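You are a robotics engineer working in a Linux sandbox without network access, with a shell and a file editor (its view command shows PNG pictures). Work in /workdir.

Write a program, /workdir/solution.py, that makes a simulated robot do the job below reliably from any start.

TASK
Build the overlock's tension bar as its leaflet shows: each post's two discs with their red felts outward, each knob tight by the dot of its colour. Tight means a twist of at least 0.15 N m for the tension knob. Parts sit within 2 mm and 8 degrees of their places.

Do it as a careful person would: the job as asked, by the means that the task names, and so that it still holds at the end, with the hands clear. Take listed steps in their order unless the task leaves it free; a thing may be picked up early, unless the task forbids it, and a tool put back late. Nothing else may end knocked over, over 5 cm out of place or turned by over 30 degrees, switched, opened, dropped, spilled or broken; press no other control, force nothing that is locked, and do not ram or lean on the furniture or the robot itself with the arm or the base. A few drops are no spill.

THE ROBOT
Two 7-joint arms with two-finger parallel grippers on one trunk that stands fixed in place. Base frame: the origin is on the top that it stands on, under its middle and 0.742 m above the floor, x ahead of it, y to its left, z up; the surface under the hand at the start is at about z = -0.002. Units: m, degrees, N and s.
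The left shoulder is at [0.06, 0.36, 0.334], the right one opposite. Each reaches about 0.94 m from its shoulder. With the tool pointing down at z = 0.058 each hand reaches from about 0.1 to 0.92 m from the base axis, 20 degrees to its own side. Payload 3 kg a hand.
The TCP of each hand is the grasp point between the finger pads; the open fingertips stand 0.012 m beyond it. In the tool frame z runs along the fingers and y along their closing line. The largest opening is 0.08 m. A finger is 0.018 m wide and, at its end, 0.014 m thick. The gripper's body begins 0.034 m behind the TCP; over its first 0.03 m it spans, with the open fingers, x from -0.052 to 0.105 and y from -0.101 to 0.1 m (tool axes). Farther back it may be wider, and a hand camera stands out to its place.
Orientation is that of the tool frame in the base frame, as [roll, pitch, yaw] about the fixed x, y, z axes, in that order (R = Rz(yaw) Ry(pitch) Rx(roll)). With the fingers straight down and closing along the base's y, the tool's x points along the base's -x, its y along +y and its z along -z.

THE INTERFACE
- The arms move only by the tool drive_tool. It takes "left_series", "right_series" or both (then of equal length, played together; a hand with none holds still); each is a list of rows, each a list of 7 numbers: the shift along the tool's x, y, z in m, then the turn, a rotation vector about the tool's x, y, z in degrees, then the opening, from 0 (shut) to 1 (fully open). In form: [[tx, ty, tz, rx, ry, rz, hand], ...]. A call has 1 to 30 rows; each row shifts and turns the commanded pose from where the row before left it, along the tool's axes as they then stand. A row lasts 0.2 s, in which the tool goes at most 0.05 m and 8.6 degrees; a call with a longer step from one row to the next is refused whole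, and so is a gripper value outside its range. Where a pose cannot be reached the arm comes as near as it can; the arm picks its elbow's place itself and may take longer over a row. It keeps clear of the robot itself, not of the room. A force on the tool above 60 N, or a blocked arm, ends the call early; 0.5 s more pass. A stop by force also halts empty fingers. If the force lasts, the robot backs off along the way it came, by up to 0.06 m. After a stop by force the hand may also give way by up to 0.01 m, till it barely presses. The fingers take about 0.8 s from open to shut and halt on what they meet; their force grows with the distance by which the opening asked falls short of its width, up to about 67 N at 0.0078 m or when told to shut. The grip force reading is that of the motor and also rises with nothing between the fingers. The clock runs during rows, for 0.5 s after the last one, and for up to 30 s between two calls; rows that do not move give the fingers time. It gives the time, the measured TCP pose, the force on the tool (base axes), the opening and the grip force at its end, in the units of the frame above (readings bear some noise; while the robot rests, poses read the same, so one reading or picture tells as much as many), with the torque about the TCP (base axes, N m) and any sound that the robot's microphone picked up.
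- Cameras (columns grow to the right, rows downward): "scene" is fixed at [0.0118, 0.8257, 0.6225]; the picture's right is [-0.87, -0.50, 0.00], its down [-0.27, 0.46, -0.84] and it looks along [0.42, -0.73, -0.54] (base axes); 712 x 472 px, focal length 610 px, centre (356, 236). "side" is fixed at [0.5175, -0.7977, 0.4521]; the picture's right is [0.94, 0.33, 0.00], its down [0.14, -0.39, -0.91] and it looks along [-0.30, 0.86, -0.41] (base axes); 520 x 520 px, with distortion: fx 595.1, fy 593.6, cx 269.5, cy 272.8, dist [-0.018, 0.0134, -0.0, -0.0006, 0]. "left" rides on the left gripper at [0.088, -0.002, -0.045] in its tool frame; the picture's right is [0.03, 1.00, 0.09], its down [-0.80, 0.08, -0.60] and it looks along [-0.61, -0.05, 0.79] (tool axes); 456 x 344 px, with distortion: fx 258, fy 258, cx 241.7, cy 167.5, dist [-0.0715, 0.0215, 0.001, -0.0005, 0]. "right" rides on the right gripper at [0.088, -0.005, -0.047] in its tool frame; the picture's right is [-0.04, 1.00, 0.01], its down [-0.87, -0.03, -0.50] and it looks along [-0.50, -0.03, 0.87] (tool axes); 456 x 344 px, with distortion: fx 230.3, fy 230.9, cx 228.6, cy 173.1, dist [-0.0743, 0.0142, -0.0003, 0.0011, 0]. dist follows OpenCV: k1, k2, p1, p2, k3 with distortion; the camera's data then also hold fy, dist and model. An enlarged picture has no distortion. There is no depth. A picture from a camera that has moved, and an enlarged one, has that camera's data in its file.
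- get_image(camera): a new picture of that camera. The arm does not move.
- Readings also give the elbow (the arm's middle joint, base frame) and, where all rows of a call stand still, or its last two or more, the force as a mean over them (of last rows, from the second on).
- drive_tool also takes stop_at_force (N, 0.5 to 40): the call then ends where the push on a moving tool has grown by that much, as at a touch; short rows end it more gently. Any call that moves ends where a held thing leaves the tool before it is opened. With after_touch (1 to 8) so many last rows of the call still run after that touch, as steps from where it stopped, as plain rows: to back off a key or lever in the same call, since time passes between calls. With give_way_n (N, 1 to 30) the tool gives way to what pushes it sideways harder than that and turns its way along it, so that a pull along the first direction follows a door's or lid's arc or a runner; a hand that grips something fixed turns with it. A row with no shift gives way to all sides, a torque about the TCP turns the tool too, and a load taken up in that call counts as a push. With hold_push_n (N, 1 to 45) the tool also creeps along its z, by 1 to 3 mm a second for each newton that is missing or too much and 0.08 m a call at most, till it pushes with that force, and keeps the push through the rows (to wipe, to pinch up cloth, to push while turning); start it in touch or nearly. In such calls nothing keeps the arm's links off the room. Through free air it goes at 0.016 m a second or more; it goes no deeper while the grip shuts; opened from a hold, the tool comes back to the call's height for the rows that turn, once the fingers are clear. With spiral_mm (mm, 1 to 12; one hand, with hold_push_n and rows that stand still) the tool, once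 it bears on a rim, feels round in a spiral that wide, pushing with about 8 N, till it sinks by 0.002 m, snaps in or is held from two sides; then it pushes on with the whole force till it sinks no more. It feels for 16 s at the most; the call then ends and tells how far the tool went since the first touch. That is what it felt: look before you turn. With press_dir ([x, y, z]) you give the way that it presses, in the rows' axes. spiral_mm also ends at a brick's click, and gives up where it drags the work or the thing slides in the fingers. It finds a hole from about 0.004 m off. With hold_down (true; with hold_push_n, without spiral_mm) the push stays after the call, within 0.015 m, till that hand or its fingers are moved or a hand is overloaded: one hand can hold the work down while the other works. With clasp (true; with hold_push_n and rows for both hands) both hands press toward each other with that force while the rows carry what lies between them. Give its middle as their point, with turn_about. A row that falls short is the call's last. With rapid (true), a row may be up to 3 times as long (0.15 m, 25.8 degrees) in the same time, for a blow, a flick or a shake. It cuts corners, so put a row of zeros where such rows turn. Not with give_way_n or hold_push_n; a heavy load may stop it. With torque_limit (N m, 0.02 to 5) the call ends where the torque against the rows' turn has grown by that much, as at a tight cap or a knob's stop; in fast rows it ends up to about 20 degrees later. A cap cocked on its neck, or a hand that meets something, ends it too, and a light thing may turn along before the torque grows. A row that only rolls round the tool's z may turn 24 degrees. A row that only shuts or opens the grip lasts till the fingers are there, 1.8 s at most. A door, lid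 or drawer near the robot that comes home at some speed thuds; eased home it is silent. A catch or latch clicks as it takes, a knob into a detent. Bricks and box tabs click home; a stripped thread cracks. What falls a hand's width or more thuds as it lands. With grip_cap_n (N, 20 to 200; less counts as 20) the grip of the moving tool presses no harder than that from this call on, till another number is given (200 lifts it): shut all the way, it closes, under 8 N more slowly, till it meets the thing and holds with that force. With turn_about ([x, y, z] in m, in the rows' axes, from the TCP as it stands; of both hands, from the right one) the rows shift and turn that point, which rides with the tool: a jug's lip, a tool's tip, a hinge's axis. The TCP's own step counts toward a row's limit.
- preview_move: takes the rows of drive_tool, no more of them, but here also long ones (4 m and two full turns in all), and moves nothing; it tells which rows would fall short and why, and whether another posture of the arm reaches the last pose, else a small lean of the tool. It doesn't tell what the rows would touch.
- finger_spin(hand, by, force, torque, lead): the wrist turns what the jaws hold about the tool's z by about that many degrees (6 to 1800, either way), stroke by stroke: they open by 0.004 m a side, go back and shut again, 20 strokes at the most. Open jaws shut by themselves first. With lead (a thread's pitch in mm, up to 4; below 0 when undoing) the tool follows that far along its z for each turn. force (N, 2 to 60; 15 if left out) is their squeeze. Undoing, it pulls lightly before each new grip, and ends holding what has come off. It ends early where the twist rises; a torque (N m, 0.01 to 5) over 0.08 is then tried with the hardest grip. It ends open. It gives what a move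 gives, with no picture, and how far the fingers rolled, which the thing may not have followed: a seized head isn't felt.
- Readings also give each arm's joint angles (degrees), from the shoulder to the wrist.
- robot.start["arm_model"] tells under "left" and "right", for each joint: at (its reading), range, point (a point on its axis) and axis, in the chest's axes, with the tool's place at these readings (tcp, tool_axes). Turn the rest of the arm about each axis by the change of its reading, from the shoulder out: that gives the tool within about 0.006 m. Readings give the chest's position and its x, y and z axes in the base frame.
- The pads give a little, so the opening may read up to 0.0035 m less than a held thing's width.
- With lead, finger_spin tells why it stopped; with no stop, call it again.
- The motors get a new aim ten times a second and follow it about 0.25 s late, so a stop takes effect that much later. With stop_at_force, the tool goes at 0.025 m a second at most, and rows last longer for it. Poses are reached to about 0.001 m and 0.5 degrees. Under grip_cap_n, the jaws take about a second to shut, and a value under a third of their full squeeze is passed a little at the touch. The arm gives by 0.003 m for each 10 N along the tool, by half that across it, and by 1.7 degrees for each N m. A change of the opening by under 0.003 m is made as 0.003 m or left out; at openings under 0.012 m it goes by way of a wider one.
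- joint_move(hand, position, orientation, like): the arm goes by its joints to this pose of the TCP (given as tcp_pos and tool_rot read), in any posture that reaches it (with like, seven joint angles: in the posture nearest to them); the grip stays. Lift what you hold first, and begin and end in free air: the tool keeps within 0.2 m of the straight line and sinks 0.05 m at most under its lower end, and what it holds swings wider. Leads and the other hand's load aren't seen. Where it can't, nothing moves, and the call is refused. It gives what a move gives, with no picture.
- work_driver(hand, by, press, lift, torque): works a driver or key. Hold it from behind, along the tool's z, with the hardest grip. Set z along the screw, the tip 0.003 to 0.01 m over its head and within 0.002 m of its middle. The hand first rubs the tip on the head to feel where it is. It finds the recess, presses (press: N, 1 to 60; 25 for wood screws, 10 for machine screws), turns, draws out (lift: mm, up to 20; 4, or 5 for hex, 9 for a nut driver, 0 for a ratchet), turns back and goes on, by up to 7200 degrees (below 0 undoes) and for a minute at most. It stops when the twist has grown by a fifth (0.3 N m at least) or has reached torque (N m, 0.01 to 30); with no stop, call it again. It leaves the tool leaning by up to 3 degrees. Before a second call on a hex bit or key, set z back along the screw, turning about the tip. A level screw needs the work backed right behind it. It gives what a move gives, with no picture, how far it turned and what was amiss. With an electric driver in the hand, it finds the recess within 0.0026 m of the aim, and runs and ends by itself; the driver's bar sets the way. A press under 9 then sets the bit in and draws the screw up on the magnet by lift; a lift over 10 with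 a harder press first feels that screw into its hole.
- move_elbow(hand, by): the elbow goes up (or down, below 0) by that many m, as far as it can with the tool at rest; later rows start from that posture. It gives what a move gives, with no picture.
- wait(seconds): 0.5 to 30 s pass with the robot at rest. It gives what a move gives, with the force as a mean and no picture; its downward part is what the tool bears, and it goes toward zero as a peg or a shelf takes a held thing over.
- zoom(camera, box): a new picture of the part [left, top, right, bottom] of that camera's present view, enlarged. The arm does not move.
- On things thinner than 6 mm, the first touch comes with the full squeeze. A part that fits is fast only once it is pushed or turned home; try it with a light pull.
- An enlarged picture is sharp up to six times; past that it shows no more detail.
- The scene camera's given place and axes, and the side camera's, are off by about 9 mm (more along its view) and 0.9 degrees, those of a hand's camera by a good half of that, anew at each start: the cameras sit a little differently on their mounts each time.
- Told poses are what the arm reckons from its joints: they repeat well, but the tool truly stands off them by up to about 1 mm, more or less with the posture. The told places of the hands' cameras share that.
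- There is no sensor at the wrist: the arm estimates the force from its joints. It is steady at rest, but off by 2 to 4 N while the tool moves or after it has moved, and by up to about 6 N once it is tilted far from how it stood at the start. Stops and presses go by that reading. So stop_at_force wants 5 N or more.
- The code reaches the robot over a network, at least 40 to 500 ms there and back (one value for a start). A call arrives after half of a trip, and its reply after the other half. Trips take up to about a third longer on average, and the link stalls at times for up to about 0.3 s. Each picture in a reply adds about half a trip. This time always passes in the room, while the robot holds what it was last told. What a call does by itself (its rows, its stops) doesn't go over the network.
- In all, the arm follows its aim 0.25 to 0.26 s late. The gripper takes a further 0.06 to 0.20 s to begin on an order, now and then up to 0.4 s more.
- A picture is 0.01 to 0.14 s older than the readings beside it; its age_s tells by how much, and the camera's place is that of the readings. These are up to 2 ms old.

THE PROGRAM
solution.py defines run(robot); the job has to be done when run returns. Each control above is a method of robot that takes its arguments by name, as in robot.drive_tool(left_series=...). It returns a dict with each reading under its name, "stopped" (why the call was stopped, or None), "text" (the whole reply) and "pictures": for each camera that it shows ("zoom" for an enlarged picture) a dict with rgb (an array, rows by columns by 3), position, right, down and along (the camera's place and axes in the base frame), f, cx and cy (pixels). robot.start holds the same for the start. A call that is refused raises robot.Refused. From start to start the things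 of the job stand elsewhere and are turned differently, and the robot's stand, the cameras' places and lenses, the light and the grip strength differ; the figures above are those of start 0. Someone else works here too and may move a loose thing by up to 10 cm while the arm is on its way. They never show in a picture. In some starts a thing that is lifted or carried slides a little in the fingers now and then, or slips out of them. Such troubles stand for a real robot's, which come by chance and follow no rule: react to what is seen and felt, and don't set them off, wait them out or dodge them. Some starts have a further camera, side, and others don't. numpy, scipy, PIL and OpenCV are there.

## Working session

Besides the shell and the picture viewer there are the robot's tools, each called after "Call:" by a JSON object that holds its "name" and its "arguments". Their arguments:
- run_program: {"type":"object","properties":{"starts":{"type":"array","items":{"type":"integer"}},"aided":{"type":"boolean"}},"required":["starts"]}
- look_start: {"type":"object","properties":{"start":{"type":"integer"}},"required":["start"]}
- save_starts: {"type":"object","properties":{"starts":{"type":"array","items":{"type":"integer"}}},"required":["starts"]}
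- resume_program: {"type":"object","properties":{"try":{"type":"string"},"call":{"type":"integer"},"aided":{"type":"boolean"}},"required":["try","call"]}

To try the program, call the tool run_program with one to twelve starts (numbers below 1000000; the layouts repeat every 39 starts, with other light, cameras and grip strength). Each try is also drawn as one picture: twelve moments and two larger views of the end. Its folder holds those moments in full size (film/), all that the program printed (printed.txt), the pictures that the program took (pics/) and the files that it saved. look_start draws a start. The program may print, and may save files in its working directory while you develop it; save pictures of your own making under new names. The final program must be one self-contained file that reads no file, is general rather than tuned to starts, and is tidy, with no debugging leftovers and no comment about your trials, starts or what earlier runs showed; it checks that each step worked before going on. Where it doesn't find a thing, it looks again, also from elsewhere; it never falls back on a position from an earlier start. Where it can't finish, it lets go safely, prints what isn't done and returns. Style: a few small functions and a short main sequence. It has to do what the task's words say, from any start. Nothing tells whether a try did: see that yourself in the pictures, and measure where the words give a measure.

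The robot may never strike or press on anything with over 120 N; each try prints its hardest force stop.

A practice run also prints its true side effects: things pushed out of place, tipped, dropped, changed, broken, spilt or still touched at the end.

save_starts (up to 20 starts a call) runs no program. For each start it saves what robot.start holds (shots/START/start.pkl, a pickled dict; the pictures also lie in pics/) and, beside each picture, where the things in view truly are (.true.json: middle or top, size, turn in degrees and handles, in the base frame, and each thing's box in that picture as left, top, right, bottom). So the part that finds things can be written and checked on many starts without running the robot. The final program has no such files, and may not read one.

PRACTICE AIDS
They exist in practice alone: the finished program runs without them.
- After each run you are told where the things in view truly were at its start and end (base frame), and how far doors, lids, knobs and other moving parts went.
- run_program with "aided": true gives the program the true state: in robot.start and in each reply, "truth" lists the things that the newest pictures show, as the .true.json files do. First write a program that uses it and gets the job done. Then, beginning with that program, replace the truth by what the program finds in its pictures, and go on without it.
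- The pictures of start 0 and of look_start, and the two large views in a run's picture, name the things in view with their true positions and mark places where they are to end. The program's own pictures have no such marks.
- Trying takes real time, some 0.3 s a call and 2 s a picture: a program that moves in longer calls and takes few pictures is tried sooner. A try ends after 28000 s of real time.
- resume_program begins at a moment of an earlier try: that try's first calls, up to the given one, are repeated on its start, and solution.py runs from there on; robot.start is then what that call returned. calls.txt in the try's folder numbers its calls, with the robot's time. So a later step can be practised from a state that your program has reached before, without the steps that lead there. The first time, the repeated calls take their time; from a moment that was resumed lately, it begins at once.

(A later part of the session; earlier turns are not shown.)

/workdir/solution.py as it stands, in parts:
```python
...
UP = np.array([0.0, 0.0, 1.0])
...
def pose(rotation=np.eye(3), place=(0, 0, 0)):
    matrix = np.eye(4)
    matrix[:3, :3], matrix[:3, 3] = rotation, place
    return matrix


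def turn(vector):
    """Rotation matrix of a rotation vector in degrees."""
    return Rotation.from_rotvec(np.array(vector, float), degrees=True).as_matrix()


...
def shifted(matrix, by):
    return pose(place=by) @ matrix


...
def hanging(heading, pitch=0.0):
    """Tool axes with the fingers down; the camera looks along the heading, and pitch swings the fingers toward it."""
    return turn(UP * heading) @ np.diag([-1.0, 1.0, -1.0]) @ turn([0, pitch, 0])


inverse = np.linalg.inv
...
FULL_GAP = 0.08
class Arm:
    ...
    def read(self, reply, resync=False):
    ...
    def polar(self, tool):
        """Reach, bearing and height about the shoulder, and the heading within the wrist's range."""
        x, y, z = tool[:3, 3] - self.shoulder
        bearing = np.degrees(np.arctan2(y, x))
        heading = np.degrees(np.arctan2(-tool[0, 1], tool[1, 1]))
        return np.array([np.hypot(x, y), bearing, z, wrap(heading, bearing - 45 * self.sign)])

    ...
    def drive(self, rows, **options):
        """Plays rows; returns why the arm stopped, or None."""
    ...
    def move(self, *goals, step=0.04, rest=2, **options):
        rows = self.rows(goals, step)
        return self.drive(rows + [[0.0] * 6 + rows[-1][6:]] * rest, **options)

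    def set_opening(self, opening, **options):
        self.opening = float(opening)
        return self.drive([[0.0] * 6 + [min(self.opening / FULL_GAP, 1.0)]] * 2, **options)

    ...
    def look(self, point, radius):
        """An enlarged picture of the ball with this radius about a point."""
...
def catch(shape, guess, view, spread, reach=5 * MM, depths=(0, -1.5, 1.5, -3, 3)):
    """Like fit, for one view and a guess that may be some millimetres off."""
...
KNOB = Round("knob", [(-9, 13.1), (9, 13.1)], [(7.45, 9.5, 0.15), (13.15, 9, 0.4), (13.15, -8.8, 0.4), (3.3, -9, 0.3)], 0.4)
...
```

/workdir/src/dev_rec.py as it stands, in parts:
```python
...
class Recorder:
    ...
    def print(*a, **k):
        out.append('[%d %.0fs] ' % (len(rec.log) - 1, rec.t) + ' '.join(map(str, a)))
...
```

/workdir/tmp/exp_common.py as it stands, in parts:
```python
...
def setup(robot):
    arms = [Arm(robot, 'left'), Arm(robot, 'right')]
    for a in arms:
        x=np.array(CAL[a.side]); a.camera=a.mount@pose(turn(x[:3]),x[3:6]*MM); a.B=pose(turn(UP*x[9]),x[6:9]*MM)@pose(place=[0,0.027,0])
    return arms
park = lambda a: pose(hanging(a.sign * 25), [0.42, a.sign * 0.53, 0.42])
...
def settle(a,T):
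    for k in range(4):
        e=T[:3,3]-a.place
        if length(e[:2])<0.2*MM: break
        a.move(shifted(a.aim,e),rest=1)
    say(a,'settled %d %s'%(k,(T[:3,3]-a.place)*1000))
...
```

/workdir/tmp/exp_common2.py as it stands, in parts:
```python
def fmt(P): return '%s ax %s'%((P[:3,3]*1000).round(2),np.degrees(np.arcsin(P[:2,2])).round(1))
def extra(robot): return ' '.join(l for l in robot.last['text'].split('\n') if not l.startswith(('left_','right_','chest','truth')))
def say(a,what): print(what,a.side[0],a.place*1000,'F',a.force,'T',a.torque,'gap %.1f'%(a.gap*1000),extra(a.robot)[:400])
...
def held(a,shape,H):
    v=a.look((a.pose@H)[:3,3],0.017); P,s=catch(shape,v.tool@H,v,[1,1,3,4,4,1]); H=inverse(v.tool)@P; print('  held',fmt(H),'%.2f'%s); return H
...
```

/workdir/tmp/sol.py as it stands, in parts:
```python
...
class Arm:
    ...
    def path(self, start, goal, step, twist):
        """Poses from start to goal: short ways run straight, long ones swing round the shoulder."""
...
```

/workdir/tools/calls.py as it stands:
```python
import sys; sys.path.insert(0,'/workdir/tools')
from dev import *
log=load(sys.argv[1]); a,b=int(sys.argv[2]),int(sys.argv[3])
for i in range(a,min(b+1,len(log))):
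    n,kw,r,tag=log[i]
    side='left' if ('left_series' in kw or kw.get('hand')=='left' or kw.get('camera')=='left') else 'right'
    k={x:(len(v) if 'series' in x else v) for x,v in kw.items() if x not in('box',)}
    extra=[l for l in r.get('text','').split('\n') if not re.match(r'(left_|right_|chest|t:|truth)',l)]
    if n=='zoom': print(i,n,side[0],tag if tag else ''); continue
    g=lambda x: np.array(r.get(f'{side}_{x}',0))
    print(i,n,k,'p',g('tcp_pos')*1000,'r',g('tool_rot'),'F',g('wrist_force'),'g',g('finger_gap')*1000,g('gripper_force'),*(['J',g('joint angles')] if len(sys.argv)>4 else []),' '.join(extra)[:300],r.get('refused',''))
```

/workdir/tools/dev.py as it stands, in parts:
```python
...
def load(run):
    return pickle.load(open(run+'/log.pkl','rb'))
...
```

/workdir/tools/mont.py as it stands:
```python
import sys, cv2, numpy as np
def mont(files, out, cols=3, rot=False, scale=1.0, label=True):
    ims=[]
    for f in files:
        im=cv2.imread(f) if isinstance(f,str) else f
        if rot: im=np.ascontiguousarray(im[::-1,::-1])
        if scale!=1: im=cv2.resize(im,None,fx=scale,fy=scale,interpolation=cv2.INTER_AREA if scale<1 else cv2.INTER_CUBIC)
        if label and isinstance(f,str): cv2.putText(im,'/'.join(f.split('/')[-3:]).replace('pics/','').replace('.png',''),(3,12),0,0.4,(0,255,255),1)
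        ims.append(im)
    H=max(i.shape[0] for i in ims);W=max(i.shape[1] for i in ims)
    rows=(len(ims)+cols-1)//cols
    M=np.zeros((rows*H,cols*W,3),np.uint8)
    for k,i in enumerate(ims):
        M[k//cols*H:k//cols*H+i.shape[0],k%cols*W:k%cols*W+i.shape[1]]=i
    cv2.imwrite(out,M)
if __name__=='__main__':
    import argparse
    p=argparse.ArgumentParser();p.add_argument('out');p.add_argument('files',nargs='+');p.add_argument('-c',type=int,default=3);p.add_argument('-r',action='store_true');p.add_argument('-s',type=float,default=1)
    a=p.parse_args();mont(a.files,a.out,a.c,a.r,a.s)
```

Call:
{"name": "resume_program", "arguments": {"try": "012_start0", "call": 82, "aided": true}}

```text
start 0: the program ran to its end; ended at 159 s after 32 calls; force stops 6, the hardest at 105 N; side effects: tb knob0 is still touched; picture: runs/013_start0/film.png
truly, at the start (base frame, m): tension bar middle [0.214, 0.026, 0.028], turned 81.0 degrees; tension disc middle [0.351, -0.134, 0.017], turned -83.0 degrees; tension disc middle [0.439, -0.117, 0.017], turned 107.0 degrees; needle spring middle [0.391, 0.36, 0.014], turned -153.0 degrees; tension disc middle [0.449, -0.168, 0.017], turned -70.0 degrees; tension disc middle [0.361, -0.185, 0.017], turned 99.0 degrees; needle spring middle [0.234, 0.327, 0.014], turned 43.0 degrees; tension disc middle [0.371, -0.237, 0.017], turned -80.0 degrees; tension disc middle [0.46, -0.219, 0.017], turned -91.0 degrees; looper spring middle [0.227, 0.255, 0.014], turned -56.0 degrees; tension disc middle [0.469, -0.27, 0.017], turned 97.0 degrees; tension disc middle [0.381, -0.287, 0.017], turned -86.0 degrees; looper spring middle [0.455, -0.312, 0.006], turned 19.0 degrees; tension knob middle [0.34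, 0.347, 0.015], turned -105.0 degrees; tension knob middle [0.356, 0.299, 0.015], turned 167.0 degrees; tension knob middle [0.282, 0.378, 0.015], turned 3.0 degrees
truly, at the end (base frame, m): tension bar middle [0.198, 0.02, 0.028], turned 73.0 degrees; tension disc middle [0.169, -0.068, 0.03], turned -93.0 degrees; tension disc middle [0.439, -0.117, 0.017], turned 107.0 degrees; needle spring middle [0.169, -0.068, 0.044], turned -175.0 degrees; tension disc middle [0.449, -0.168, 0.017], turned -70.0 degrees; tension disc middle [0.169, -0.068, 0.034], turned 83.0 degrees; needle spring middle [0.235, 0.326, 0.014], turned 43.0 degrees; tension disc middle [0.371, -0.237, 0.017], turned -80.0 degrees; tension disc middle [0.46, -0.219, 0.017], turned -91.0 degrees; looper spring middle [0.228, 0.254, 0.014], turned -56.0 degrees; tension disc middle [0.469, -0.27, 0.017], turned 97.0 degrees; tension disc middle [0.381, -0.287, 0.017], turned -86.0 degrees; looper spring middle [0.455, -0.312, 0.006], turned 19.0 degrees; tension knob middle [0.169, -0.068, 0.066], turned -26.0 degrees; tension knob middle [0.357, 0.296, 0.015], turned 167.0 degrees; tension knob middle [0.284, 0.377, 0.015], turned 3.0 degrees
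real 93 s [32 151s] [-101.62   14.16   46.45] ax [-0.6  0.3]
```

```bash
cd /workdir && sed 's/left joints allow.*of://; s/right joints allow.*of://' runs/013_start0/out.txt | cut -c1-330; python tools/calls.py runs/013_start0 13 26 j | cut -c1-200; ls runs/013_start0/film
```

```text
[5 116s]   seen [338.63 346.52  14.84] ax [-0.1 -0. ] 0.95
[7 118s]   seen [338.77 346.33  14.46] ax [0.2 0.3] 0.95
[9 122s] shut r [338.6 347.3  23.3] F [0.2 1.5 5.2] T [-0.11  0.05  0.05] gap 25.2 t: 122.0  [80.0, -270.0]
[12 125s]   held [ 0.26 -0.13  9.06] ax [-0.  -0.7] 0.95
[15 130s]   bar [196.014  -65.2301  57.9906] 0.87
[16 130s]   held [ 0.13 -0.15  9.2 ] ax [ 0.1 -0.6] 0.91
[21 137s] settled 3 [-0.4766 -0.6548 -0.0121] r [196.3 -64.8  78.2] F [-0.7  0.9  2.2] T [-0.1  -0.1   0.03] gap 25.0 t: 137.1  [220.0, -10.0]
[22 139s] insert r [196.1 -66.   75.5] F [-0.9 -1.8  2.4] T [-0.17  0.03  0.04] gap 25.0 t: 138.8  [220.0, -10.0] stopped in row 4 (right hand): the force on the tool changed by as much as was asked; the commanded pose now lies on the row's line, as far along as the tool got
[23 139s]   held [ 0.31 -0.18  9.16] ax [ 0.4 -0.6] 0.91
[23 139s] [-93.54  -0.55  46.65] ax [ 0.4 -0.2]
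[24 141s] roll 30 h 145 r [195.3 -66.6  75.5] F [  1.3   3.9 -17.6] T [-0.31  0.07  0.02] gap 25.0 t: 140.6  [190.0, -40.0] stops so far: 1, the hardest at 63 N stopped in row 3 (right hand): the force on the tool passed its limit at 63 N (the readings are from after the stop); the commanded pose is now the measured one
[25 142s] roll 30 h 134 r [193.5 -68.   75.5] F [ -0.6  -1.  -14.7] T [-0.01 -0.08 -0.07] gap 25.0 t: 142.1  [180.0, -50.0] stops so far: 2, the hardest at 99 N stopped in row 3 (right hand): the force on the tool passed its limit at 99 N (the readings are from after the stop); the commanded pose is now the measured one
[26 144s] roll 30 h 135 r [188.9 -68.5  75.3] F [-14.1 -24.4  59.8] T [-0.29  0.01  0.13] gap 24.8 t: 143.5  [180.0, -40.0] stops so far: 3, the hardest at 105 N stopped in row 1 (right hand): the force on the tool passed its limit at 105 N (the readings are from after the stop); the commanded pose is now the measured one
[27 146s] roll 30 h 135 r [184.3 -68.3  75.4] F [-5.5 -8.7  6.4] T [ 0.49 -0.68  0.06] gap 24.8 t: 146.2  [180.0, -40.0] stops so far: 4, the hardest at 105 N stopped in row 1 (right hand): the force on the tool passed its limit at 90 N (the readings are from after the stop); the commanded pose is now the measured one
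[28 148s] roll 30 h 135 r [182.3 -68.6  75.2] F [-13.3 -17.6  44.5] T [-0.15 -0.01 -0.02] gap 24.8 t: 147.7  [180.0, -40.0] stops so far: 5, the hardest at 105 N stopped in row 1 (right hand): the force on the tool passed its limit at 87 N (the readings are from after the stop); the commanded pose is now the measured one
[29 151s] roll 30 h 115 r [179.7 -69.4  75.2] F [-1.5 -1.   3.8] T [-0.29 -0.04  0.07] gap 24.8 t: 150.8  [160.0, -60.0] stops so far: 6, the hardest at 105 N stopped in row 3 (right hand): the force on the tool passed its limit at 72 N (the readings are from after the stop); the commanded pose is now the measured one
[30 151s]   held [ 0.65 -0.15  9.17] ax [0.8 1.3] 0.94
[32 151s]   bar [195.4648 -63.9563  57.893 ] 0.17
[32 151s] [-101.62   14.16   46.45] ax [-0.6  0.3]
13 drive_tool {'right_series': 22} p [194.9 -65.5  93.9] r [-179.2    0.1   -8.8] F [0.8 0.8 1. ] g 25.0 67.0 J [-42.5  12.   96.1 167.4 -41.8  17.4 -77.2] right joints allow a turn about the tool's z
14 zoom r 
15 zoom r 
16 zoom r 
17 drive_tool {'right_series': 4} p [195.5 -65.3  78.1] r [-179.6   -0.3   -8.9] F [0.1 1.3 1. ] g 25.0 67.1 J [-18.2   7.6  73.4 167.2 -36.3  12.4 -80.4] right joints allow a turn about the tool's z 
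18 drive_tool {'right_series': 2} p [195.5 -65.3  78.1] r [-179.6   -0.2   -8.9] F [0.1 1.3 1.1] g 25.0 67.0 J [-18.2   7.6  73.5 167.2 -36.3  12.4 -80.4] right joints allow a turn about the tool's z 
19 drive_tool {'right_series': 2} p [195.5 -65.3  78.1] r [-179.6   -0.2   -8.9] F [0.2 1.3 1. ] g 25.0 67.1 J [-18.2   7.6  73.5 167.2 -36.3  12.4 -80.4] right joints allow a turn about the tool's z 
20 drive_tool {'right_series': 2} p [196.  -66.2  78.1] r [-179.6   -0.2   -8.9] F [-0.2  0.7  2.5] g 25.0 67.2 J [-18.7   7.6  73.8 167.3 -36.3  12.4 -80.6] right joints allow a turn about the tool's
21 drive_tool {'right_series': 2} p [196.3 -64.8  78.2] r [-179.6   -0.2   -8.9] F [-0.7  0.9  2.2] g 25.0 66.9 J [-17.6   7.7  72.8 167.1 -36.5  12.5 -80.3] right joints allow a turn about the tool's
22 drive_tool {'right_series': 20, 'stop_at_force': 6} p [196.1 -66.   75.5] r [-179.8   -0.2   -8.9] F [-0.9 -1.8  2.4] g 25.0 67.2 J [-14.1   8.1  68.8 166.9 -38.1  12.4 -79.2] right joints allow a 
23 zoom r 
24 drive_tool {'right_series': 3, 'torque_limit': 0.25} p [195.3 -66.6  75.5] r [-180.     0.1  -35.3] F [  1.3   3.9 -17.6] g 25.0 67.3 J [-10.    5.8  67.1 167.9 -28.1  11.1 -60.1] right joints allo
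25 drive_tool {'right_series': 3, 'torque_limit': 0.25} p [193.5 -68.   75.5] r [179.6   0.  -46. ] F [ -0.6  -1.  -14.7] g 25.0 67.3 J [ -8.8   4.8  67.4 168.4 -23.3  11.  -52.5] right joints allow a
26 drive_tool {'right_series': 3, 'torque_limit': 0.25} p [188.9 -68.5  75.3] r [179.9  -0.1 -45.4] F [-14.1 -24.4  59.8] g 24.8 67.2 J [ -8.9   4.5  68.2 168.8 -23.8  10.6 -52. ] right joints allow a
00_0s.png
01_13s.png
02_30s.png
03_43s.png
04_54s.png
05_66s.png
06_83s.png
07_98s.png
08_110s.png
09_123s.png
10_146s.png
11_159s.png
```

View /workdir/runs/013_start0/film.png

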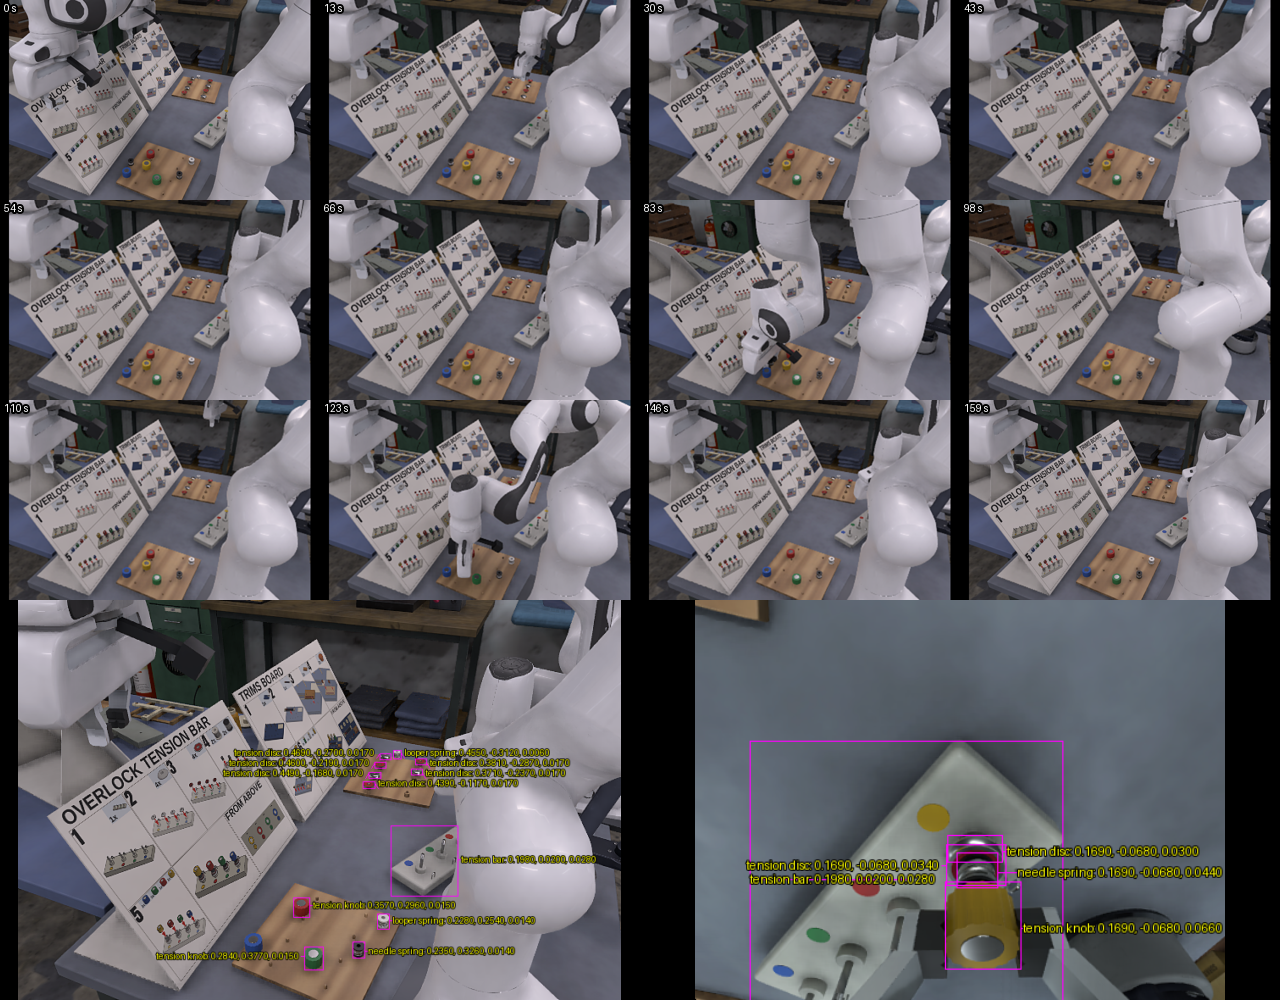

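```bash
cd /workdir && sed -n '102,110p' runs/013_start0/calls.txt | cut -c1-200; cat > tmp/exp.py <<'E'


def run(robot):
    L,R=arms=setup(robot); R.opening=0; H=pose(turn([180,0,0]),[0,0,0.009])
    for k in range(3):
        R.read(robot.finger_spin(hand='right',by=(90,360,1800)[k],lead=1.0,torque=0.2),resync=True); say(R,'spin h %.0f'%R.polar(R.pose)[3]); R.opening=R.gap
        H=held(R,KNOB,H); print(fmt(inverse(R.B)@R.pose@H),[t for t in robot.truth if 'knob' in t['name']][:1])
E
cat src/[0-9]*.py tmp/exp_common.py tmp/exp_common2.py tmp/exp.py src/dev_rec.py > solution.py
```

```text
102 136.1 s drive_tool
103 137.1 s drive_tool
104 138.8 s drive_tool
105 138.9 s zoom
106 140.6 s drive_tool
107 142.1 s drive_tool
108 143.5 s drive_tool
109 146.2 s drive_tool
110 147.7 s drive_tool
```

Call:
{"name": "resume_program", "arguments": {"try": "013_start0", "call": 105, "aided": true}}

```text
start 0: the program ran to its end; ended at 148 s after 8 calls; force stops 3, the hardest at 102 N; side effects: tb knob0 is still touched; picture: runs/014_start0/film.png
truly, at the start (base frame, m): tension bar middle [0.214, 0.026, 0.028], turned 81.0 degrees; tension disc middle [0.351, -0.134, 0.017], turned -83.0 degrees; tension disc middle [0.439, -0.117, 0.017], turned 107.0 degrees; needle spring middle [0.391, 0.36, 0.014], turned -153.0 degrees; tension disc middle [0.449, -0.168, 0.017], turned -70.0 degrees; tension disc middle [0.361, -0.185, 0.017], turned 99.0 degrees; needle spring middle [0.234, 0.327, 0.014], turned 43.0 degrees; tension disc middle [0.371, -0.237, 0.017], turned -80.0 degrees; tension disc middle [0.46, -0.219, 0.017], turned -91.0 degrees; looper spring middle [0.227, 0.255, 0.014], turned -56.0 degrees; tension disc middle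 [0.469, -0.27, 0.017], turned 97.0 degrees; tension disc middle [0.381, -0.287, 0.017], turned -86.0 degrees; looper spring middle [0.455, -0.312, 0.006], turned 19.0 degrees; tension knob middle [0.34, 0.347, 0.015], turned -105.0 degrees; tension knob middle [0.356, 0.299, 0.015], turned 167.0 degrees; tension knob middle [0.282, 0.378, 0.015], turned 3.0 degrees
truly, at the end (base frame, m): tension bar middle [0.212, 0.022, 0.028], turned 80.0 degrees; tension disc middle [0.193, -0.069, 0.03], turned -86.0 degrees; tension disc middle [0.439, -0.117, 0.017], turned 107.0 degrees; needle spring middle [0.193, -0.07, 0.044], turned -168.0 degrees; tension disc middle [0.449, -0.168, 0.017], turned -70.0 degrees; tension disc middle [0.193, -0.069, 0.034], turned 90.0 degrees; needle spring middle [0.235, 0.326, 0.014], turned 43.0 degrees; tension disc middle [0.371, -0.237, 0.017], turned -80.0 degrees; tension disc middle [0.46, -0.219, 0.017], turned -91.0 degrees; looper spring middle [0.228, 0.254, 0.014], turned -56.0 degrees; tension disc middle [0.469, -0.27, 0.017], turned 97.0 degrees; tension disc middle [0.381, -0.287, 0.017], turned -86.0 degrees; looper spring middle [0.455, -0.312, 0.006], turned 19.0 degrees; tension knob middle [0.193, -0.069, 0.066], turned 1.0 degrees; tension knob middle [0.357, 0.296, 0.015], turned 167.0 degrees; tension knob middle [0.284, 0.377, 0.015], turned 3.0 degrees
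real 21 s [8 148s] [-97.4    2.55  46.56] ax [ 0.  -0.3] [{'name': 'tension knob', 'centre': [0.193, -0.069, 0.066], 'size': [0.027, 0.026, 0.019], 'yaw': 1.0, 'tilt': 0, 'foot_top_z': [0.057, 0.076]}]
```

```bash
cd /workdir && ls runs && sed 's/left joints allow.*of://; s/right joints allow.*of://' runs/014_start0/out.txt | cut -c1-360; python tools/calls.py runs/014_start0 1 8 j | cut -c1-220
```

```text
002_start0
004_start0
005_start0
006_start0
006_start17
006_start19
006_start4
007_start47
007_start8
007_start86
008_start86
009_start0
010_start0
011_start0
012_start0
013_start0
014_start0
[3 142s] spin h 171 r [195.4 -67.   75.3] F [-1.8 -3.9  6.2] T [ 0.   -0.12  0.01] gap 25.8 t: 142.0 stops so far: 1, the hardest at 102 N stopped: the force on the tool passed its limit at 102 N (the readings are from after the stop); the commanded pose is now the measured one fingers rolled: 0.0 strokes: 0
[4 142s]   held [0.03 0.07 9.07] ax [ 0.4 -0.9] 0.92
[4 142s] [-94.62   0.    46.91] ax [ 0.4 -0.3] [{'name': 'tension knob', 'centre': [0.195, -0.067, 0.066], 'size': [0.027, 0.026, 0.019], 'yaw': 36.0, 'tilt': 0, 'foot_top_z': [0.057, 0.076]}]
[5 146s] spin h 137 r [193.9 -68.7  75.4] F [-0.3  1.3 -5.8] T [-0.05 -0.32  0.07] gap 25.8 t: 146.3 stops so far: 2, the hardest at 102 N stopped: the force on the tool passed its limit at 78 N (the readings are from after the stop); the commanded pose is now the measured one fingers rolled: 31.0 strokes: 1
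[6 146s]   held [-0.11  0.13  9.23] ax [ 0.1 -0.2] 0.93
[6 146s] [-96.56   1.43  46.85] ax [ 0.  -0.2] [{'name': 'tension knob', 'centre': [0.194, -0.068, 0.066], 'size': [0.027, 0.026, 0.019], 'yaw': 2.0, 'tilt': 0, 'foot_top_z': [0.057, 0.076]}]
[7 148s] spin h 137 r [192.7 -69.3  75.1] F [-3.1 -3.4  4.5] T [ 0.1  -0.31  0.04] gap 25.8 t: 147.6 stops so far: 3, the hardest at 102 N stopped: the force on the tool passed its limit at 87 N (the readings are from after the stop); the commanded pose is now the measured one fingers rolled: 0.0 strokes: 0
[8 148s]   held [-0.12  0.17  9.21] ax [ 0.2 -0.2] 0.93
[8 148s] [-97.4    2.55  46.56] ax [ 0.  -0.3] [{'name': 'tension knob', 'centre': [0.193, -0.069, 0.066], 'size': [0.027, 0.026, 0.019], 'yaw': 1.0, 'tilt': 0, 'foot_top_z': [0.057, 0.076]}]
1 get_image {'camera': 'left'} p 0 r 0 F 0 g 0 0 J 0 taken 
2 get_image {'camera': 'right'} p 0 r 0 F 0 g 0 0 J 0 taken 
3 finger_spin {'hand': 'right', 'by': 90, 'lead': 1.0, 'torque': 0.2} p [195.4 -67.   75.3] r [-179.5   -0.1   -8.8] F [-1.8 -3.9  6.2] g 25.8 24.3 J [-13.8   7.7  68.6 167.4 -37.2  11.7 -80.1] stops so far: 1, the harde
4 zoom r 
5 finger_spin {'hand': 'right', 'by': 360, 'lead': 1.0, 'torque': 0.2} p [193.9 -68.7  75.4] r [-179.9    0.1  -42.7] F [-0.3  1.3 -5.8] g 25.8 23.3 J [ -8.2   4.7  66.3 168.7 -24.7  10.2 -55. ] stops so far: 2, the hard
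6 zoom r 
7 finger_spin {'hand': 'right', 'by': 1800, 'lead': 1.0, 'torque': 0.2} p [192.7 -69.3  75.1] r [180.    0.  -42.7] F [-3.1 -3.4  4.5] g 25.8 23.5 J [ -8.6   4.6  67.  168.8 -24.2  10.3 -55.1] stops so far: 3, the hardes
8 zoom r 
```

```bash
cd /workdir && ls runs/014_start0/pics runs/014_start0/film; tail -3 runs/014_start0/printed.txt | cut -c1-400
```

```text
runs/014_start0/film:
00_103s.png
01_110s.png
02_110s.png
03_116s.png
04_123s.png
05_123s.png
06_130s.png
07_130s.png
08_139s.png
09_146s.png
10_146s.png
11_148s.png

runs/014_start0/pics:
130_zoom.json
130_zoom.png
131_left.json
131_left.png
132_right.json
132_right.png
134_zoom.json
134_zoom.png
137_zoom.json
137_zoom.png
139_zoom.json
139_zoom.png
real 21 s [8 148s] [-97.4    2.55  46.56] ax [ 0.  -0.3] [{'name': 'tension knob', 'centre': [0.193, -0.069, 0.066], 'size': [0.027, 0.026, 0.019], 'yaw': 1.0, 'tilt': 0, 'foot_top_z': [0.057, 0.076]}]
```

```bash
cd /workdir && sed -i 's/^def extra.*/def extra(robot): return " ".join(l for l in robot.last["text"].split("\\n") if not l.startswith(("left","right","chest","truth","t:"))).replace("(the readings are from after the stop); the commanded pose is now the measured one","").replace("; the commanded pose now lies on the row'"'"'s line, as far along as the tool got","")/' tmp/exp_common2.py && cat >> tmp/exp_common2.py <<'E'
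def say(a,what): print(what,a.side[0],a.place*1000,'h %.0f'%a.polar(a.pose)[3],np.degrees(a.pose[:2,2]).round(1),'F',a.force,'T',a.torque,'gap %.1f'%(a.gap*1000),extra(a.robot)[:300])
def roll(a,by,step=10,dz=0,**kw):
    n=int(abs(by)/step); s=a.drive([[0,0,dz/n,0,0,by/n,a.opening/FULL_GAP]]*n,**kw); say(a,'roll %d'%by); return s
def wait(a,t): a.read(a.robot.wait(seconds=t)); say(a,'wait')
def tell(a):
    a.look(a.place-UP*0.02,0.04); print('   truth',[(t['name'][-4:],t['centre'],t['yaw'],t['tilt']) for t in a.robot.truth if t['name'][-4:] in(' bar','knob')])
E
cat > tmp/exp.py <<'E'


def run(robot):
    L,R=arms=setup(robot); R.opening=0
    wait(R,1); wait(R,2); tell(R)
    for k in range(12):
        if roll(R,4,2): break
    tell(R); wait(R,1); wait(R,1)
    R.set_opening(0.036); say(R,'open'); wait(R,1); tell(R); wait(R,3); tell(R)
E
cat src/[0-9]*.py tmp/exp_common.py tmp/exp_common2.py tmp/exp.py src/dev_rec.py > solution.py
```

```text
(no output)
```

Call:
{"name": "resume_program", "arguments": {"try": "013_start0", "call": 105, "aided": true}}

```text
start 0: the program ran to its end; ended at 161 s after 19 calls; force stops 2, the hardest at 80 N; side effects: none; picture: runs/015_start0/film.png
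truly, at the start (base frame, m): tension bar middle [0.214, 0.026, 0.028], turned 81.0 degrees; tension disc middle [0.351, -0.134, 0.017], turned -83.0 degrees; tension disc middle [0.439, -0.117, 0.017], turned 107.0 degrees; needle spring middle [0.391, 0.36, 0.014], turned -153.0 degrees; tension disc middle [0.449, -0.168, 0.017], turned -70.0 degrees; tension disc middle [0.361, -0.185, 0.017], turned 99.0 degrees; needle spring middle [0.234, 0.327, 0.014], turned 43.0 degrees; tension disc middle [0.371, -0.237, 0.017], turned -80.0 degrees; tension disc middle [0.46, -0.219, 0.017], turned -91.0 degrees; looper spring middle [0.227, 0.255, 0.014], turned -56.0 degrees; tension disc middle [0.469, -0.27, 0.017], turned 97.0 degrees; tension disc middle [0.381, -0.287, 0.017], turned -86.0 degrees; looper spring middle [0.455, -0.312, 0.006], turned 19.0 degrees; tension knob middle [0.34, 0.347, 0.015], turned -105.0 degrees; tension knob middle [0.356, 0.299, 0.015], turned 167.0 degrees; tension knob middle [0.282, 0.378, 0.015], turned 3.0 degrees
truly, at the end (base frame, m): tension bar middle [0.212, 0.024, 0.028], turned 80.0 degrees; tension disc middle [0.192, -0.067, 0.03], turned -87.0 degrees; tension disc middle [0.439, -0.117, 0.017], turned 107.0 degrees; needle spring middle [0.193, -0.067, 0.044], turned -169.0 degrees; tension disc middle [0.449, -0.168, 0.017], turned -70.0 degrees; tension disc middle [0.192, -0.067, 0.034], turned 89.0 degrees; needle spring middle [0.235, 0.326, 0.014], turned 43.0 degrees; tension disc middle [0.371, -0.237, 0.017], turned -80.0 degrees; tension disc middle [0.46, -0.219, 0.017], turned -91.0 degrees; looper spring middle [0.228, 0.254, 0.014], turned -56.0 degrees; tension disc middle [0.469, -0.27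, 0.017], turned 97.0 degrees; tension disc middle [0.381, -0.287, 0.017], turned -86.0 degrees; looper spring middle [0.455, -0.312, 0.006], turned 19.0 degrees; tension knob middle [0.192, -0.068, 0.066], turned 15.0 degrees; tension knob middle [0.357, 0.296, 0.015], turned 167.0 degrees; tension knob middle [0.284, 0.377, 0.015], turned 3.0 degrees
real 38 s [19 161s]    truth [(' bar', [0.212, 0.024, 0.028], 80.0, 0), ('knob', [0.192, -0.068, 0.066], 15.0, 0), ('knob', [0.357, 0.296, 0.015], 167.0, 0), ('knob', [0.284, 0.377, 0.015], 3.0, 0)]
```

```bash
cd /workdir && cut -c1-300 runs/015_start0/out.txt
```

```text
[3 141s] wait r [195.5 -66.   75.5] h 171 [0.2 0.1] F [-3.5 -4.3 12.2] T [-0.3  -0.04  0.04] gap 25.2 
[4 144s] wait r [195.5 -66.   75.5] h 171 [0.2 0.1] F [-4.2 -4.5 13.5] T [-0.3  -0.02  0.  ] gap 25.2 
[5 144s]    truth [(' bar', [0.213, 0.025, 0.028], 81.0, 0), ('knob', [0.196, -0.066, 0.066], 36.0, 0), ('knob', [0.357, 0.296, 0.015], 167.0, 0), ('knob', [0.284, 0.377, 0.015], 3.0, 0)]
[6 145s] roll 4 r [195.5 -66.   75.5] h 167 [0.2 0.1] F [ -2.4 -10.   15.9] T [-0.29  0.02 -0.03] gap 25.2 
[7 146s] roll 4 r [195.5 -66.   75.4] h 163 [ 0.2 -0.1] F [ -4.5 -11.9  22.6] T [-0.35 -0.12  0.06] gap 25.2 
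[8 147s] roll 4 r [195.4 -66.1  75.4] h 159 [0.2 0. ] F [-3.5 -7.6 10. ] T [-0.27 -0.26  0.02] gap 25.2 
[9 148s] roll 4 r [195.2 -66.1  75.5] h 155 [0.3 0.1] F [-5.8 -4.7  7.9] T [-0.36 -0.01  0.03] gap 25.2 
[10 150s] roll 4 r [195.  -66.3  75.5] h 151 [0.3 0.2] F [-0.4 -4.5  3.3] T [-0.49  0.2   0.07] gap 25.2 
[11 150s] roll 4 r [194.5 -66.3  75.5] h 151 [-0.2 -0.1] F [  1.   -1.2 -13.5] T [-0.14 -0.14  0.01] gap 25.2 stops so far: 1, the hardest at 80 N stopped in row 2 (right hand): the force on the tool passed its limit at 80 N 
[12 150s]    truth [(' bar', [0.213, 0.025, 0.028], 80.0, 0), ('knob', [0.194, -0.066, 0.066], 15.0, 0), ('knob', [0.357, 0.296, 0.015], 167.0, 0), ('knob', [0.284, 0.377, 0.015], 3.0, 0)]
[13 151s] wait r [193.  -66.6  75.4] h 151 [-0.1 -0.2] F [  0.7  -3.4 -11.8] T [ 0.13 -0.17  0.01] gap 25.2 stops so far: 2, the hardest at 80 N stopped (right hand): the force on the tool passed its limit at 61 N 
[14 153s] wait r [193.  -66.8  75.4] h 151 [ 0.1 -0. ] F [-3.9 -8.3 17.6] T [-0.24  0.43 -0.02] gap 25.2 stops so far: 2, the hardest at 80 N
[15 155s] open r [192.4 -67.2  75.4] h 151 [0.1 0. ] F [-0.3 -0.4  1.5] T [ 0.08 -0.11  0.02] gap 35.9 stops so far: 2, the hardest at 80 N
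[16 157s] wait r [192.4 -67.2  75.4] h 151 [0.1 0. ] F [-0.2 -0.3  1.5] T [ 0.07 -0.11  0.03] gap 35.9 stops so far: 2, the hardest at 80 N
[17 157s]    truth [(' bar', [0.212, 0.024, 0.028], 80.0, 0), ('knob', [0.192, -0.068, 0.066], 15.0, 0), ('knob', [0.357, 0.296, 0.015], 167.0, 0), ('knob', [0.284, 0.377, 0.015], 3.0, 0)]
[18 161s] wait r [192.4 -67.2  75.4] h 151 [0.1 0. ] F [-0.2 -0.3  1.6] T [ 0.07 -0.11  0.03] gap 35.9 stops so far: 2, the hardest at 80 N
[19 161s]    truth [(' bar', [0.212, 0.024, 0.028], 80.0, 0), ('knob', [0.192, -0.068, 0.066], 15.0, 0), ('knob', [0.357, 0.296, 0.015], 167.0, 0), ('knob', [0.284, 0.377, 0.015], 3.0, 0)]
```

```bash
cd /workdir && cat >> tmp/exp_common2.py <<'E'
def spin(a,by,**kw):
    s=a.read(a.robot.finger_spin(hand=a.side,by=by,**kw),resync=True); say(a,'spin %s'%kw); a.opening=a.gap
    if a.gap<0.03: a.set_opening(0.036)
    return s
def centre(a,K,h,depth):
    v=a.look(K[:3,3],0.018); K,s=catch(KNOB,K,v,[3,3,1,1,1,1]); print('  knob',fmt(K),'%.2f'%s)
    T=pose(hanging(h),K[:3,3]+UP*depth); a.move(T); settle(a,T); return K
E
cat > tmp/exp.py <<'E'


def run(robot):
    L,R=arms=setup(robot); K=pose(place=[0.192,-0.0675,0.066])
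    for force,depth,h in ((3,0.009,171),(8,0.009,171),(15,0.004,171),(15,0.0,171),(15,0.009,171)):
        K=centre(R,K,h,depth); spin(R,240,lead=1.0,force=force)
    K=centre(R,K,h,depth); tell(R)
E
cat src/[0-9]*.py tmp/exp_common.py tmp/exp_common2.py tmp/exp.py src/dev_rec.py > solution.py
```

```text
(no output)
```

Call:
{"name": "resume_program", "arguments": {"try": "015_start0", "call": 121, "aided": true}}

```text
start 0: the program ran to its end; ended at 251 s after 45 calls; force stops 2, the hardest at 80 N; side effects: none; picture: runs/016_start0/film.png
truly, at the start (base frame, m): tension bar middle [0.214, 0.026, 0.028], turned 81.0 degrees; tension disc middle [0.351, -0.134, 0.017], turned -83.0 degrees; tension disc middle [0.439, -0.117, 0.017], turned 107.0 degrees; needle spring middle [0.391, 0.36, 0.014], turned -153.0 degrees; tension disc middle [0.449, -0.168, 0.017], turned -70.0 degrees; tension disc middle [0.361, -0.185, 0.017], turned 99.0 degrees; needle spring middle [0.234, 0.327, 0.014], turned 43.0 degrees; tension disc middle [0.371, -0.237, 0.017], turned -80.0 degrees; tension disc middle [0.46, -0.219, 0.017], turned -91.0 degrees; looper spring middle [0.227, 0.255, 0.014], turned -56.0 degrees; tension disc middle [0.469, -0.27, 0.017], turned 97.0 degrees; tension disc middle [0.381, -0.287, 0.017], turned -86.0 degrees; looper spring middle [0.455, -0.312, 0.006], turned 19.0 degrees; tension knob middle [0.34, 0.347, 0.015], turned -105.0 degrees; tension knob middle [0.356, 0.299, 0.015], turned 167.0 degrees; tension knob middle [0.282, 0.378, 0.015], turned 3.0 degrees
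truly, at the end (base frame, m): tension bar middle [0.194, 0.014, 0.028], turned 72.0 degrees; tension disc middle [0.163, -0.073, 0.03], turned -94.0 degrees; tension disc middle [0.439, -0.117, 0.017], turned 107.0 degrees; needle spring middle [0.163, -0.073, 0.044], turned -175.0 degrees; tension disc middle [0.449, -0.168, 0.017], turned -70.0 degrees; tension disc middle [0.163, -0.073, 0.034], turned 82.0 degrees; needle spring middle [0.235, 0.326, 0.014], turned 43.0 degrees; tension disc middle [0.371, -0.237, 0.017], turned -80.0 degrees; tension disc middle [0.46, -0.219, 0.017], turned -91.0 degrees; looper spring middle [0.228, 0.254, 0.014], turned -56.0 degrees; tension disc middle [0.469, -0.27, 0.017], turned 97.0 degrees; tension disc middle [0.381, -0.287, 0.017], turned -86.0 degrees; looper spring middle [0.455, -0.312, 0.006], turned 19.0 degrees; tension knob middle [0.163, -0.073, 0.066], turned 66.0 degrees; tension knob middle [0.357, 0.296, 0.015], turned 167.0 degrees; tension knob middle [0.284, 0.377, 0.015], turned 3.0 degrees
real 104 s [45 251s]    truth [(' bar', [0.194, 0.014, 0.028], 72.0, 0), ('knob', [0.163, -0.073, 0.066], 66.0, 0), ('knob', [0.357, 0.296, 0.015], 167.0, 0), ('knob', [0.284, 0.377, 0.015], 3.0, 0)]
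```

```bash
cd /workdir && cut -c1-330 runs/016_start0/out.txt
```

```text
[3 0s]   knob [192.42 -67.87  66.39] ax [ 0.4 -0.1] 0.92
[8 164s] settled 3 [ 0.0192 -0.1736 -0.6092] r [192.4 -67.7  76. ] h 171 [-0.1 -0.2] F [-2.4 -0.5  1.8] T [ 0.1  -0.24  0.02] gap 35.9 stops so far: 2, the hardest at 80 N
[9 201s] spin {'lead': 1.0, 'force': 3} r [194.2 -72.6  72.5] h 177 [-0.5 -0.5] F [-0.6  1.5  0.2] T [-0.05 -0.03 -0.02] gap 0.0 stops so far: 2, the hardest at 80 N fingers rolled: 114.0 strokes: 5 stopped: the grip shut on nothing
[11 202s]   knob [191.35 -69.25  67.05] ax [0.4 0.2] 0.41
[16 208s] settled 3 [ 0.5479 -0.9507 -0.3521] r [190.8 -68.3  76.4] h 171 [ 0.3 -0. ] F [ 4.  -2.3  1.6] T [-0.01 -0.24  0.14] gap 36.1 stops so far: 2, the hardest at 80 N
[17 212s] spin {'lead': 1.0, 'force': 8} r [192.4 -68.3  76.7] h 171 [0.1 0.1] F [0.1 0.4 1.6] T [-0.02 -0.05 -0.01] gap 0.0 stops so far: 2, the hardest at 80 N fingers rolled: 0.0 strokes: 0 stopped: the jaws are shut, and hold nothing
[19 214s]   knob [186.48 -71.15  67.56] ax [ 0.1 -0.3] 0.41
[24 220s] settled 3 [ 0.1837 -0.4544  0.6624] r [186.3 -70.7  70.9] h 171 [ 0.1 -0.2] F [ 3.5 -6.   3.2] T [-0.19 -0.09  0.25] gap 36.5 stops so far: 2, the hardest at 80 N
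[25 224s] spin {'lead': 1.0, 'force': 15} r [188.1 -72.8  72.6] h 171 [-0.  -0.3] F [-2.3  1.3  1.5] T [-0.12 -0.28  0.03] gap 0.0 stops so far: 2, the hardest at 80 N fingers rolled: 0.0 strokes: 0 stopped: the jaws are shut, and hold nothing
[27 225s]   knob [181.93 -73.99  69.15] ax [ 0.5 -0.6] 0.44
[28 227s] settled 0 [ 0.1287  0.0136 -0.246 ] r [181.8 -74.   69.4] h 171 [0.1 0.4] F [-0.9  0.3  2.5] T [-0.01 -0.08  0.  ] gap 35.9 stops so far: 2, the hardest at 80 N
[29 231s] spin {'lead': 1.0, 'force': 15} r [184.4 -76.6  68.3] h 171 [0.1 0.1] F [0.3 0.8 2.1] T [-0.05 -0.11 -0.06] gap 0.0 stops so far: 2, the hardest at 80 N fingers rolled: 0.0 strokes: 0 stopped: the jaws are shut, and hold nothing
[31 233s]   knob [184.98 -72.94  69.62] ax [ 0.6 -0.4] 0.47
[36 240s] settled 3 [-0.3249 -0.0363  0.3189] r [185.3 -72.9  78.3] h 171 [0.1 0.1] F [-0.6  1.3 -0.1] T [-0.14 -0.12  0.04] gap 35.9 stops so far: 2, the hardest at 80 N
[37 244s] spin {'lead': 1.0, 'force': 15} r [185.4 -72.9  78.2] h 171 [0.1 0.1] F [-0.7  1.4 -0.1] T [-0.14 -0.14  0.04] gap 0.0 stops so far: 2, the hardest at 80 N fingers rolled: 0.0 strokes: 0 stopped: the jaws are shut, and hold nothing
[39 245s]   knob [187.   -72.72  68.44] ax [ 0.6 -0.4] 0.47
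[44 251s] settled 3 [0.2011 0.177  0.4367] r [186.8 -72.9  77. ] h 171 [0.1 0.1] F [-1.6  2.9 -1.5] T [-0.16 -0.24  0.07] gap 35.9 stops so far: 2, the hardest at 80 N
[45 251s]    truth [(' bar', [0.194, 0.014, 0.028], 72.0, 0), ('knob', [0.163, -0.073, 0.066], 66.0, 0), ('knob', [0.357, 0.296, 0.015], 167.0, 0), ('knob', [0.284, 0.377, 0.015], 3.0, 0)]
```

```bash
cd /workdir && ls runs/016_start0/film; python tools/mont.py tmp/a.png $(ls runs/016_start0/pics/*zoom*.png | head -4) runs/013_start0/pics/1{2,3}*_zoom.png -c 5 -s 0.65 -r; cat runs/016_start0/printed.txt | cut -c1-300 | tail -5; python - <<'E'
import sys; sys.path.insert(0,'/workdir/tools')
from dev import *
print(load('/workdir/runs/016_start0')[9][2]['text'])
E
```

```text
00_139s.png
01_146s.png
02_155s.png
03_155s.png
04_164s.png
05_201s.png
06_212s.png
07_224s.png
08_236s.png
09_236s.png
10_250s.png
11_251s.png
real 104 s [45 251s]    truth [(' bar', [0.194, 0.014, 0.028], 72.0, 0), ('knob', [0.163, -0.073, 0.066], 66.0, 0), ('knob', [0.357, 0.296, 0.015], 167.0, 0), ('knob', [0.284, 0.377, 0.015], 3.0, 0)]
t: 200.7
left_tcp_pos: [0.4203, 0.5303, 0.4177]
left_tool_rot: [-180.0, -0.2, -154.8]
left_wrist_force: [-0.6, 0.5, -1.0]
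left_mean force: [-0.7, 0.51, -0.93]
left_wrist_torque: [-0.19, -0.05, -0.07]
left_finger_gap: 0.0258
left_gripper_force: 0.0
left_joint angles: [-21.6, -29.0, -3.1, 134.8, -1.6, 74.4, 1.4]
left_elbow: [-0.0171, 0.3339, 0.65]
right_tcp_pos: [0.1942, -0.0726, 0.0725]
right_tool_rot: [179.5, 0.5, -3.1]
right_wrist_force: [-0.6, 1.5, 0.2]
right_mean force: [-0.62, 1.55, 0.03]
right_wrist_torque: [-0.05, -0.03, -0.02]
right_finger_gap: 0.0
right_gripper_force: 0.4
right_joint angles: [-8.4, 6.1, 64.9, 168.4, -29.0, 11.1, -92.0]
right_elbow: [0.1379, -0.2959, 0.6449]
chest position: [0.0001, 0.0003, 0.334]
chest axes: [[1.0, 0.0, 0.0], [0.0, 1.0, 0.0], [0.0, 0.0, 1.0]]
stops so far: 2, the hardest at 80 N
fingers rolled: 114.0
strokes: 5
stopped: the grip shut on nothing
```

View /workdir/tmp/a.png

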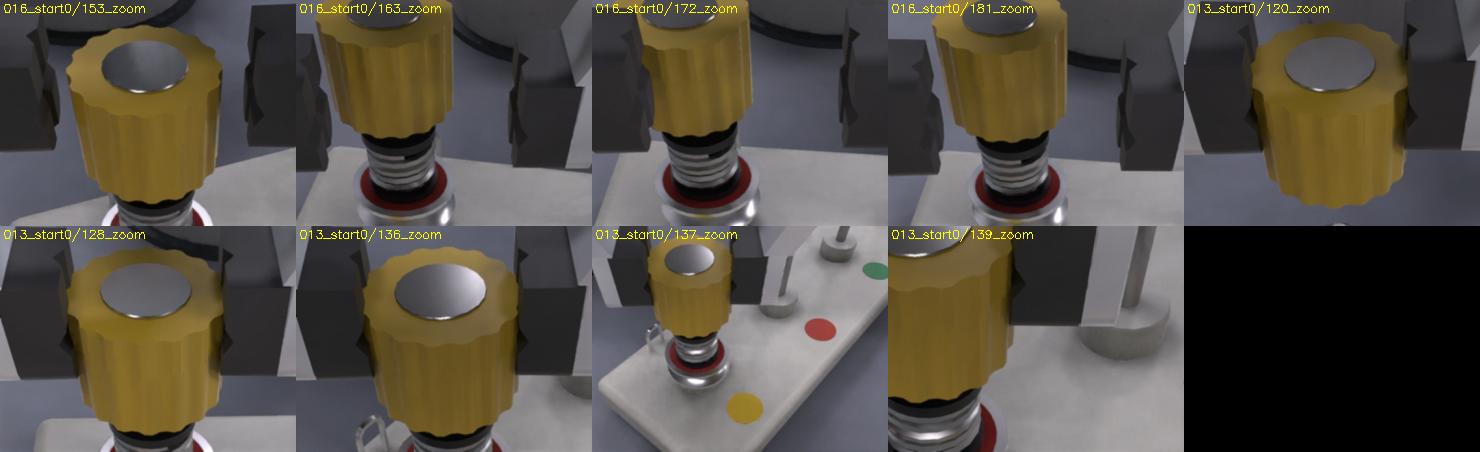

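```bash
cd /workdir && cat > tmp/exp.py <<'E'


def run(robot):
    L,R=arms=setup(robot); K=pose(place=[0.192,-0.0675,0.066])
    R.move(shifted(R.aim,UP*0.08),pose(hanging(0),[0.36,-0.3,0.3]),park(R))
    L.opening=0.036; L.move(pose(hanging(0),[0.36,0.3,0.3]),pose(hanging(-9),K[:3,3]+UP*0.08),pose(hanging(-9),K[:3,3]+UP*0.03))
    for depth,op in ((0.002,0.0245),(0.002,0.0),(0.009,0.0245),(0.009,0)):
        K=centre(L,K,0,depth); L.set_opening(op); say(L,'shut %s'%robot.last['left_gripper_force']); wait(L,1)
        for k in range(4):
            if roll(L,20,5): break
        L.set_opening(0.036); tell(L)
E
cat src/[0-9]*.py tmp/exp_common.py tmp/exp_common2.py tmp/exp.py src/dev_rec.py > solution.py
```

```text
(no output)
```

Call:
{"name": "resume_program", "arguments": {"try": "015_start0", "call": 121, "aided": true}}

```text
start 0: the program ran to its end; ended at 237 s after 53 calls; force stops 0; side effects: none; picture: runs/017_start0/film.png
truly, at the start (base frame, m): tension bar middle [0.214, 0.026, 0.028], turned 81.0 degrees; tension disc middle [0.351, -0.134, 0.017], turned -83.0 degrees; tension disc middle [0.439, -0.117, 0.017], turned 107.0 degrees; needle spring middle [0.391, 0.36, 0.014], turned -153.0 degrees; tension disc middle [0.449, -0.168, 0.017], turned -70.0 degrees; tension disc middle [0.361, -0.185, 0.017], turned 99.0 degrees; needle spring middle [0.234, 0.327, 0.014], turned 43.0 degrees; tension disc middle [0.371, -0.237, 0.017], turned -80.0 degrees; tension disc middle [0.46, -0.219, 0.017], turned -91.0 degrees; looper spring middle [0.227, 0.255, 0.014], turned -56.0 degrees; tension disc middle [0.469, -0.27, 0.017], turned 97.0 degrees; tension disc middle [0.381, -0.287, 0.017], turned -86.0 degrees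; looper spring middle [0.455, -0.312, 0.006], turned 19.0 degrees; tension knob middle [0.34, 0.347, 0.015], turned -105.0 degrees; tension knob middle [0.356, 0.299, 0.015], turned 167.0 degrees; tension knob middle [0.282, 0.378, 0.015], turned 3.0 degrees
truly, at the end (base frame, m): tension bar middle [0.211, 0.024, 0.028], turned 80.0 degrees; tension disc middle [0.192, -0.066, 0.03], turned -87.0 degrees; tension disc middle [0.439, -0.117, 0.017], turned 107.0 degrees; needle spring middle [0.192, -0.067, 0.044], turned -169.0 degrees; tension disc middle [0.449, -0.168, 0.017], turned -70.0 degrees; tension disc middle [0.192, -0.067, 0.034], turned 89.0 degrees; needle spring middle [0.235, 0.326, 0.014], turned 43.0 degrees; tension disc middle [0.371, -0.237, 0.017], turned -80.0 degrees; tension disc middle [0.46, -0.219, 0.017], turned -91.0 degrees; looper spring middle [0.228, 0.254, 0.014], turned -56.0 degrees; tension disc middle [0.469, -0.27, 0.017], turned 97.0 degrees; tension disc middle [0.381, -0.287, 0.017], turned -86.0 degrees; looper spring middle [0.455, -0.312, 0.006], turned 19.0 degrees; tension knob middle [0.192, -0.067, 0.065], turned 54.0 degrees; tension knob middle [0.357, 0.296, 0.015], turned 167.0 degrees; tension knob middle [0.284, 0.377, 0.015], turned 3.0 degrees
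real 117 s [53 237s]    truth [(' bar', [0.211, 0.024, 0.028], 80.0, 0), ('knob', [0.192, -0.067, 0.065], 54.0, 0), ('knob', [0.357, 0.296, 0.015], 167.0, 0), ('knob', [0.284, 0.377, 0.015], 3.0, 0)]
```

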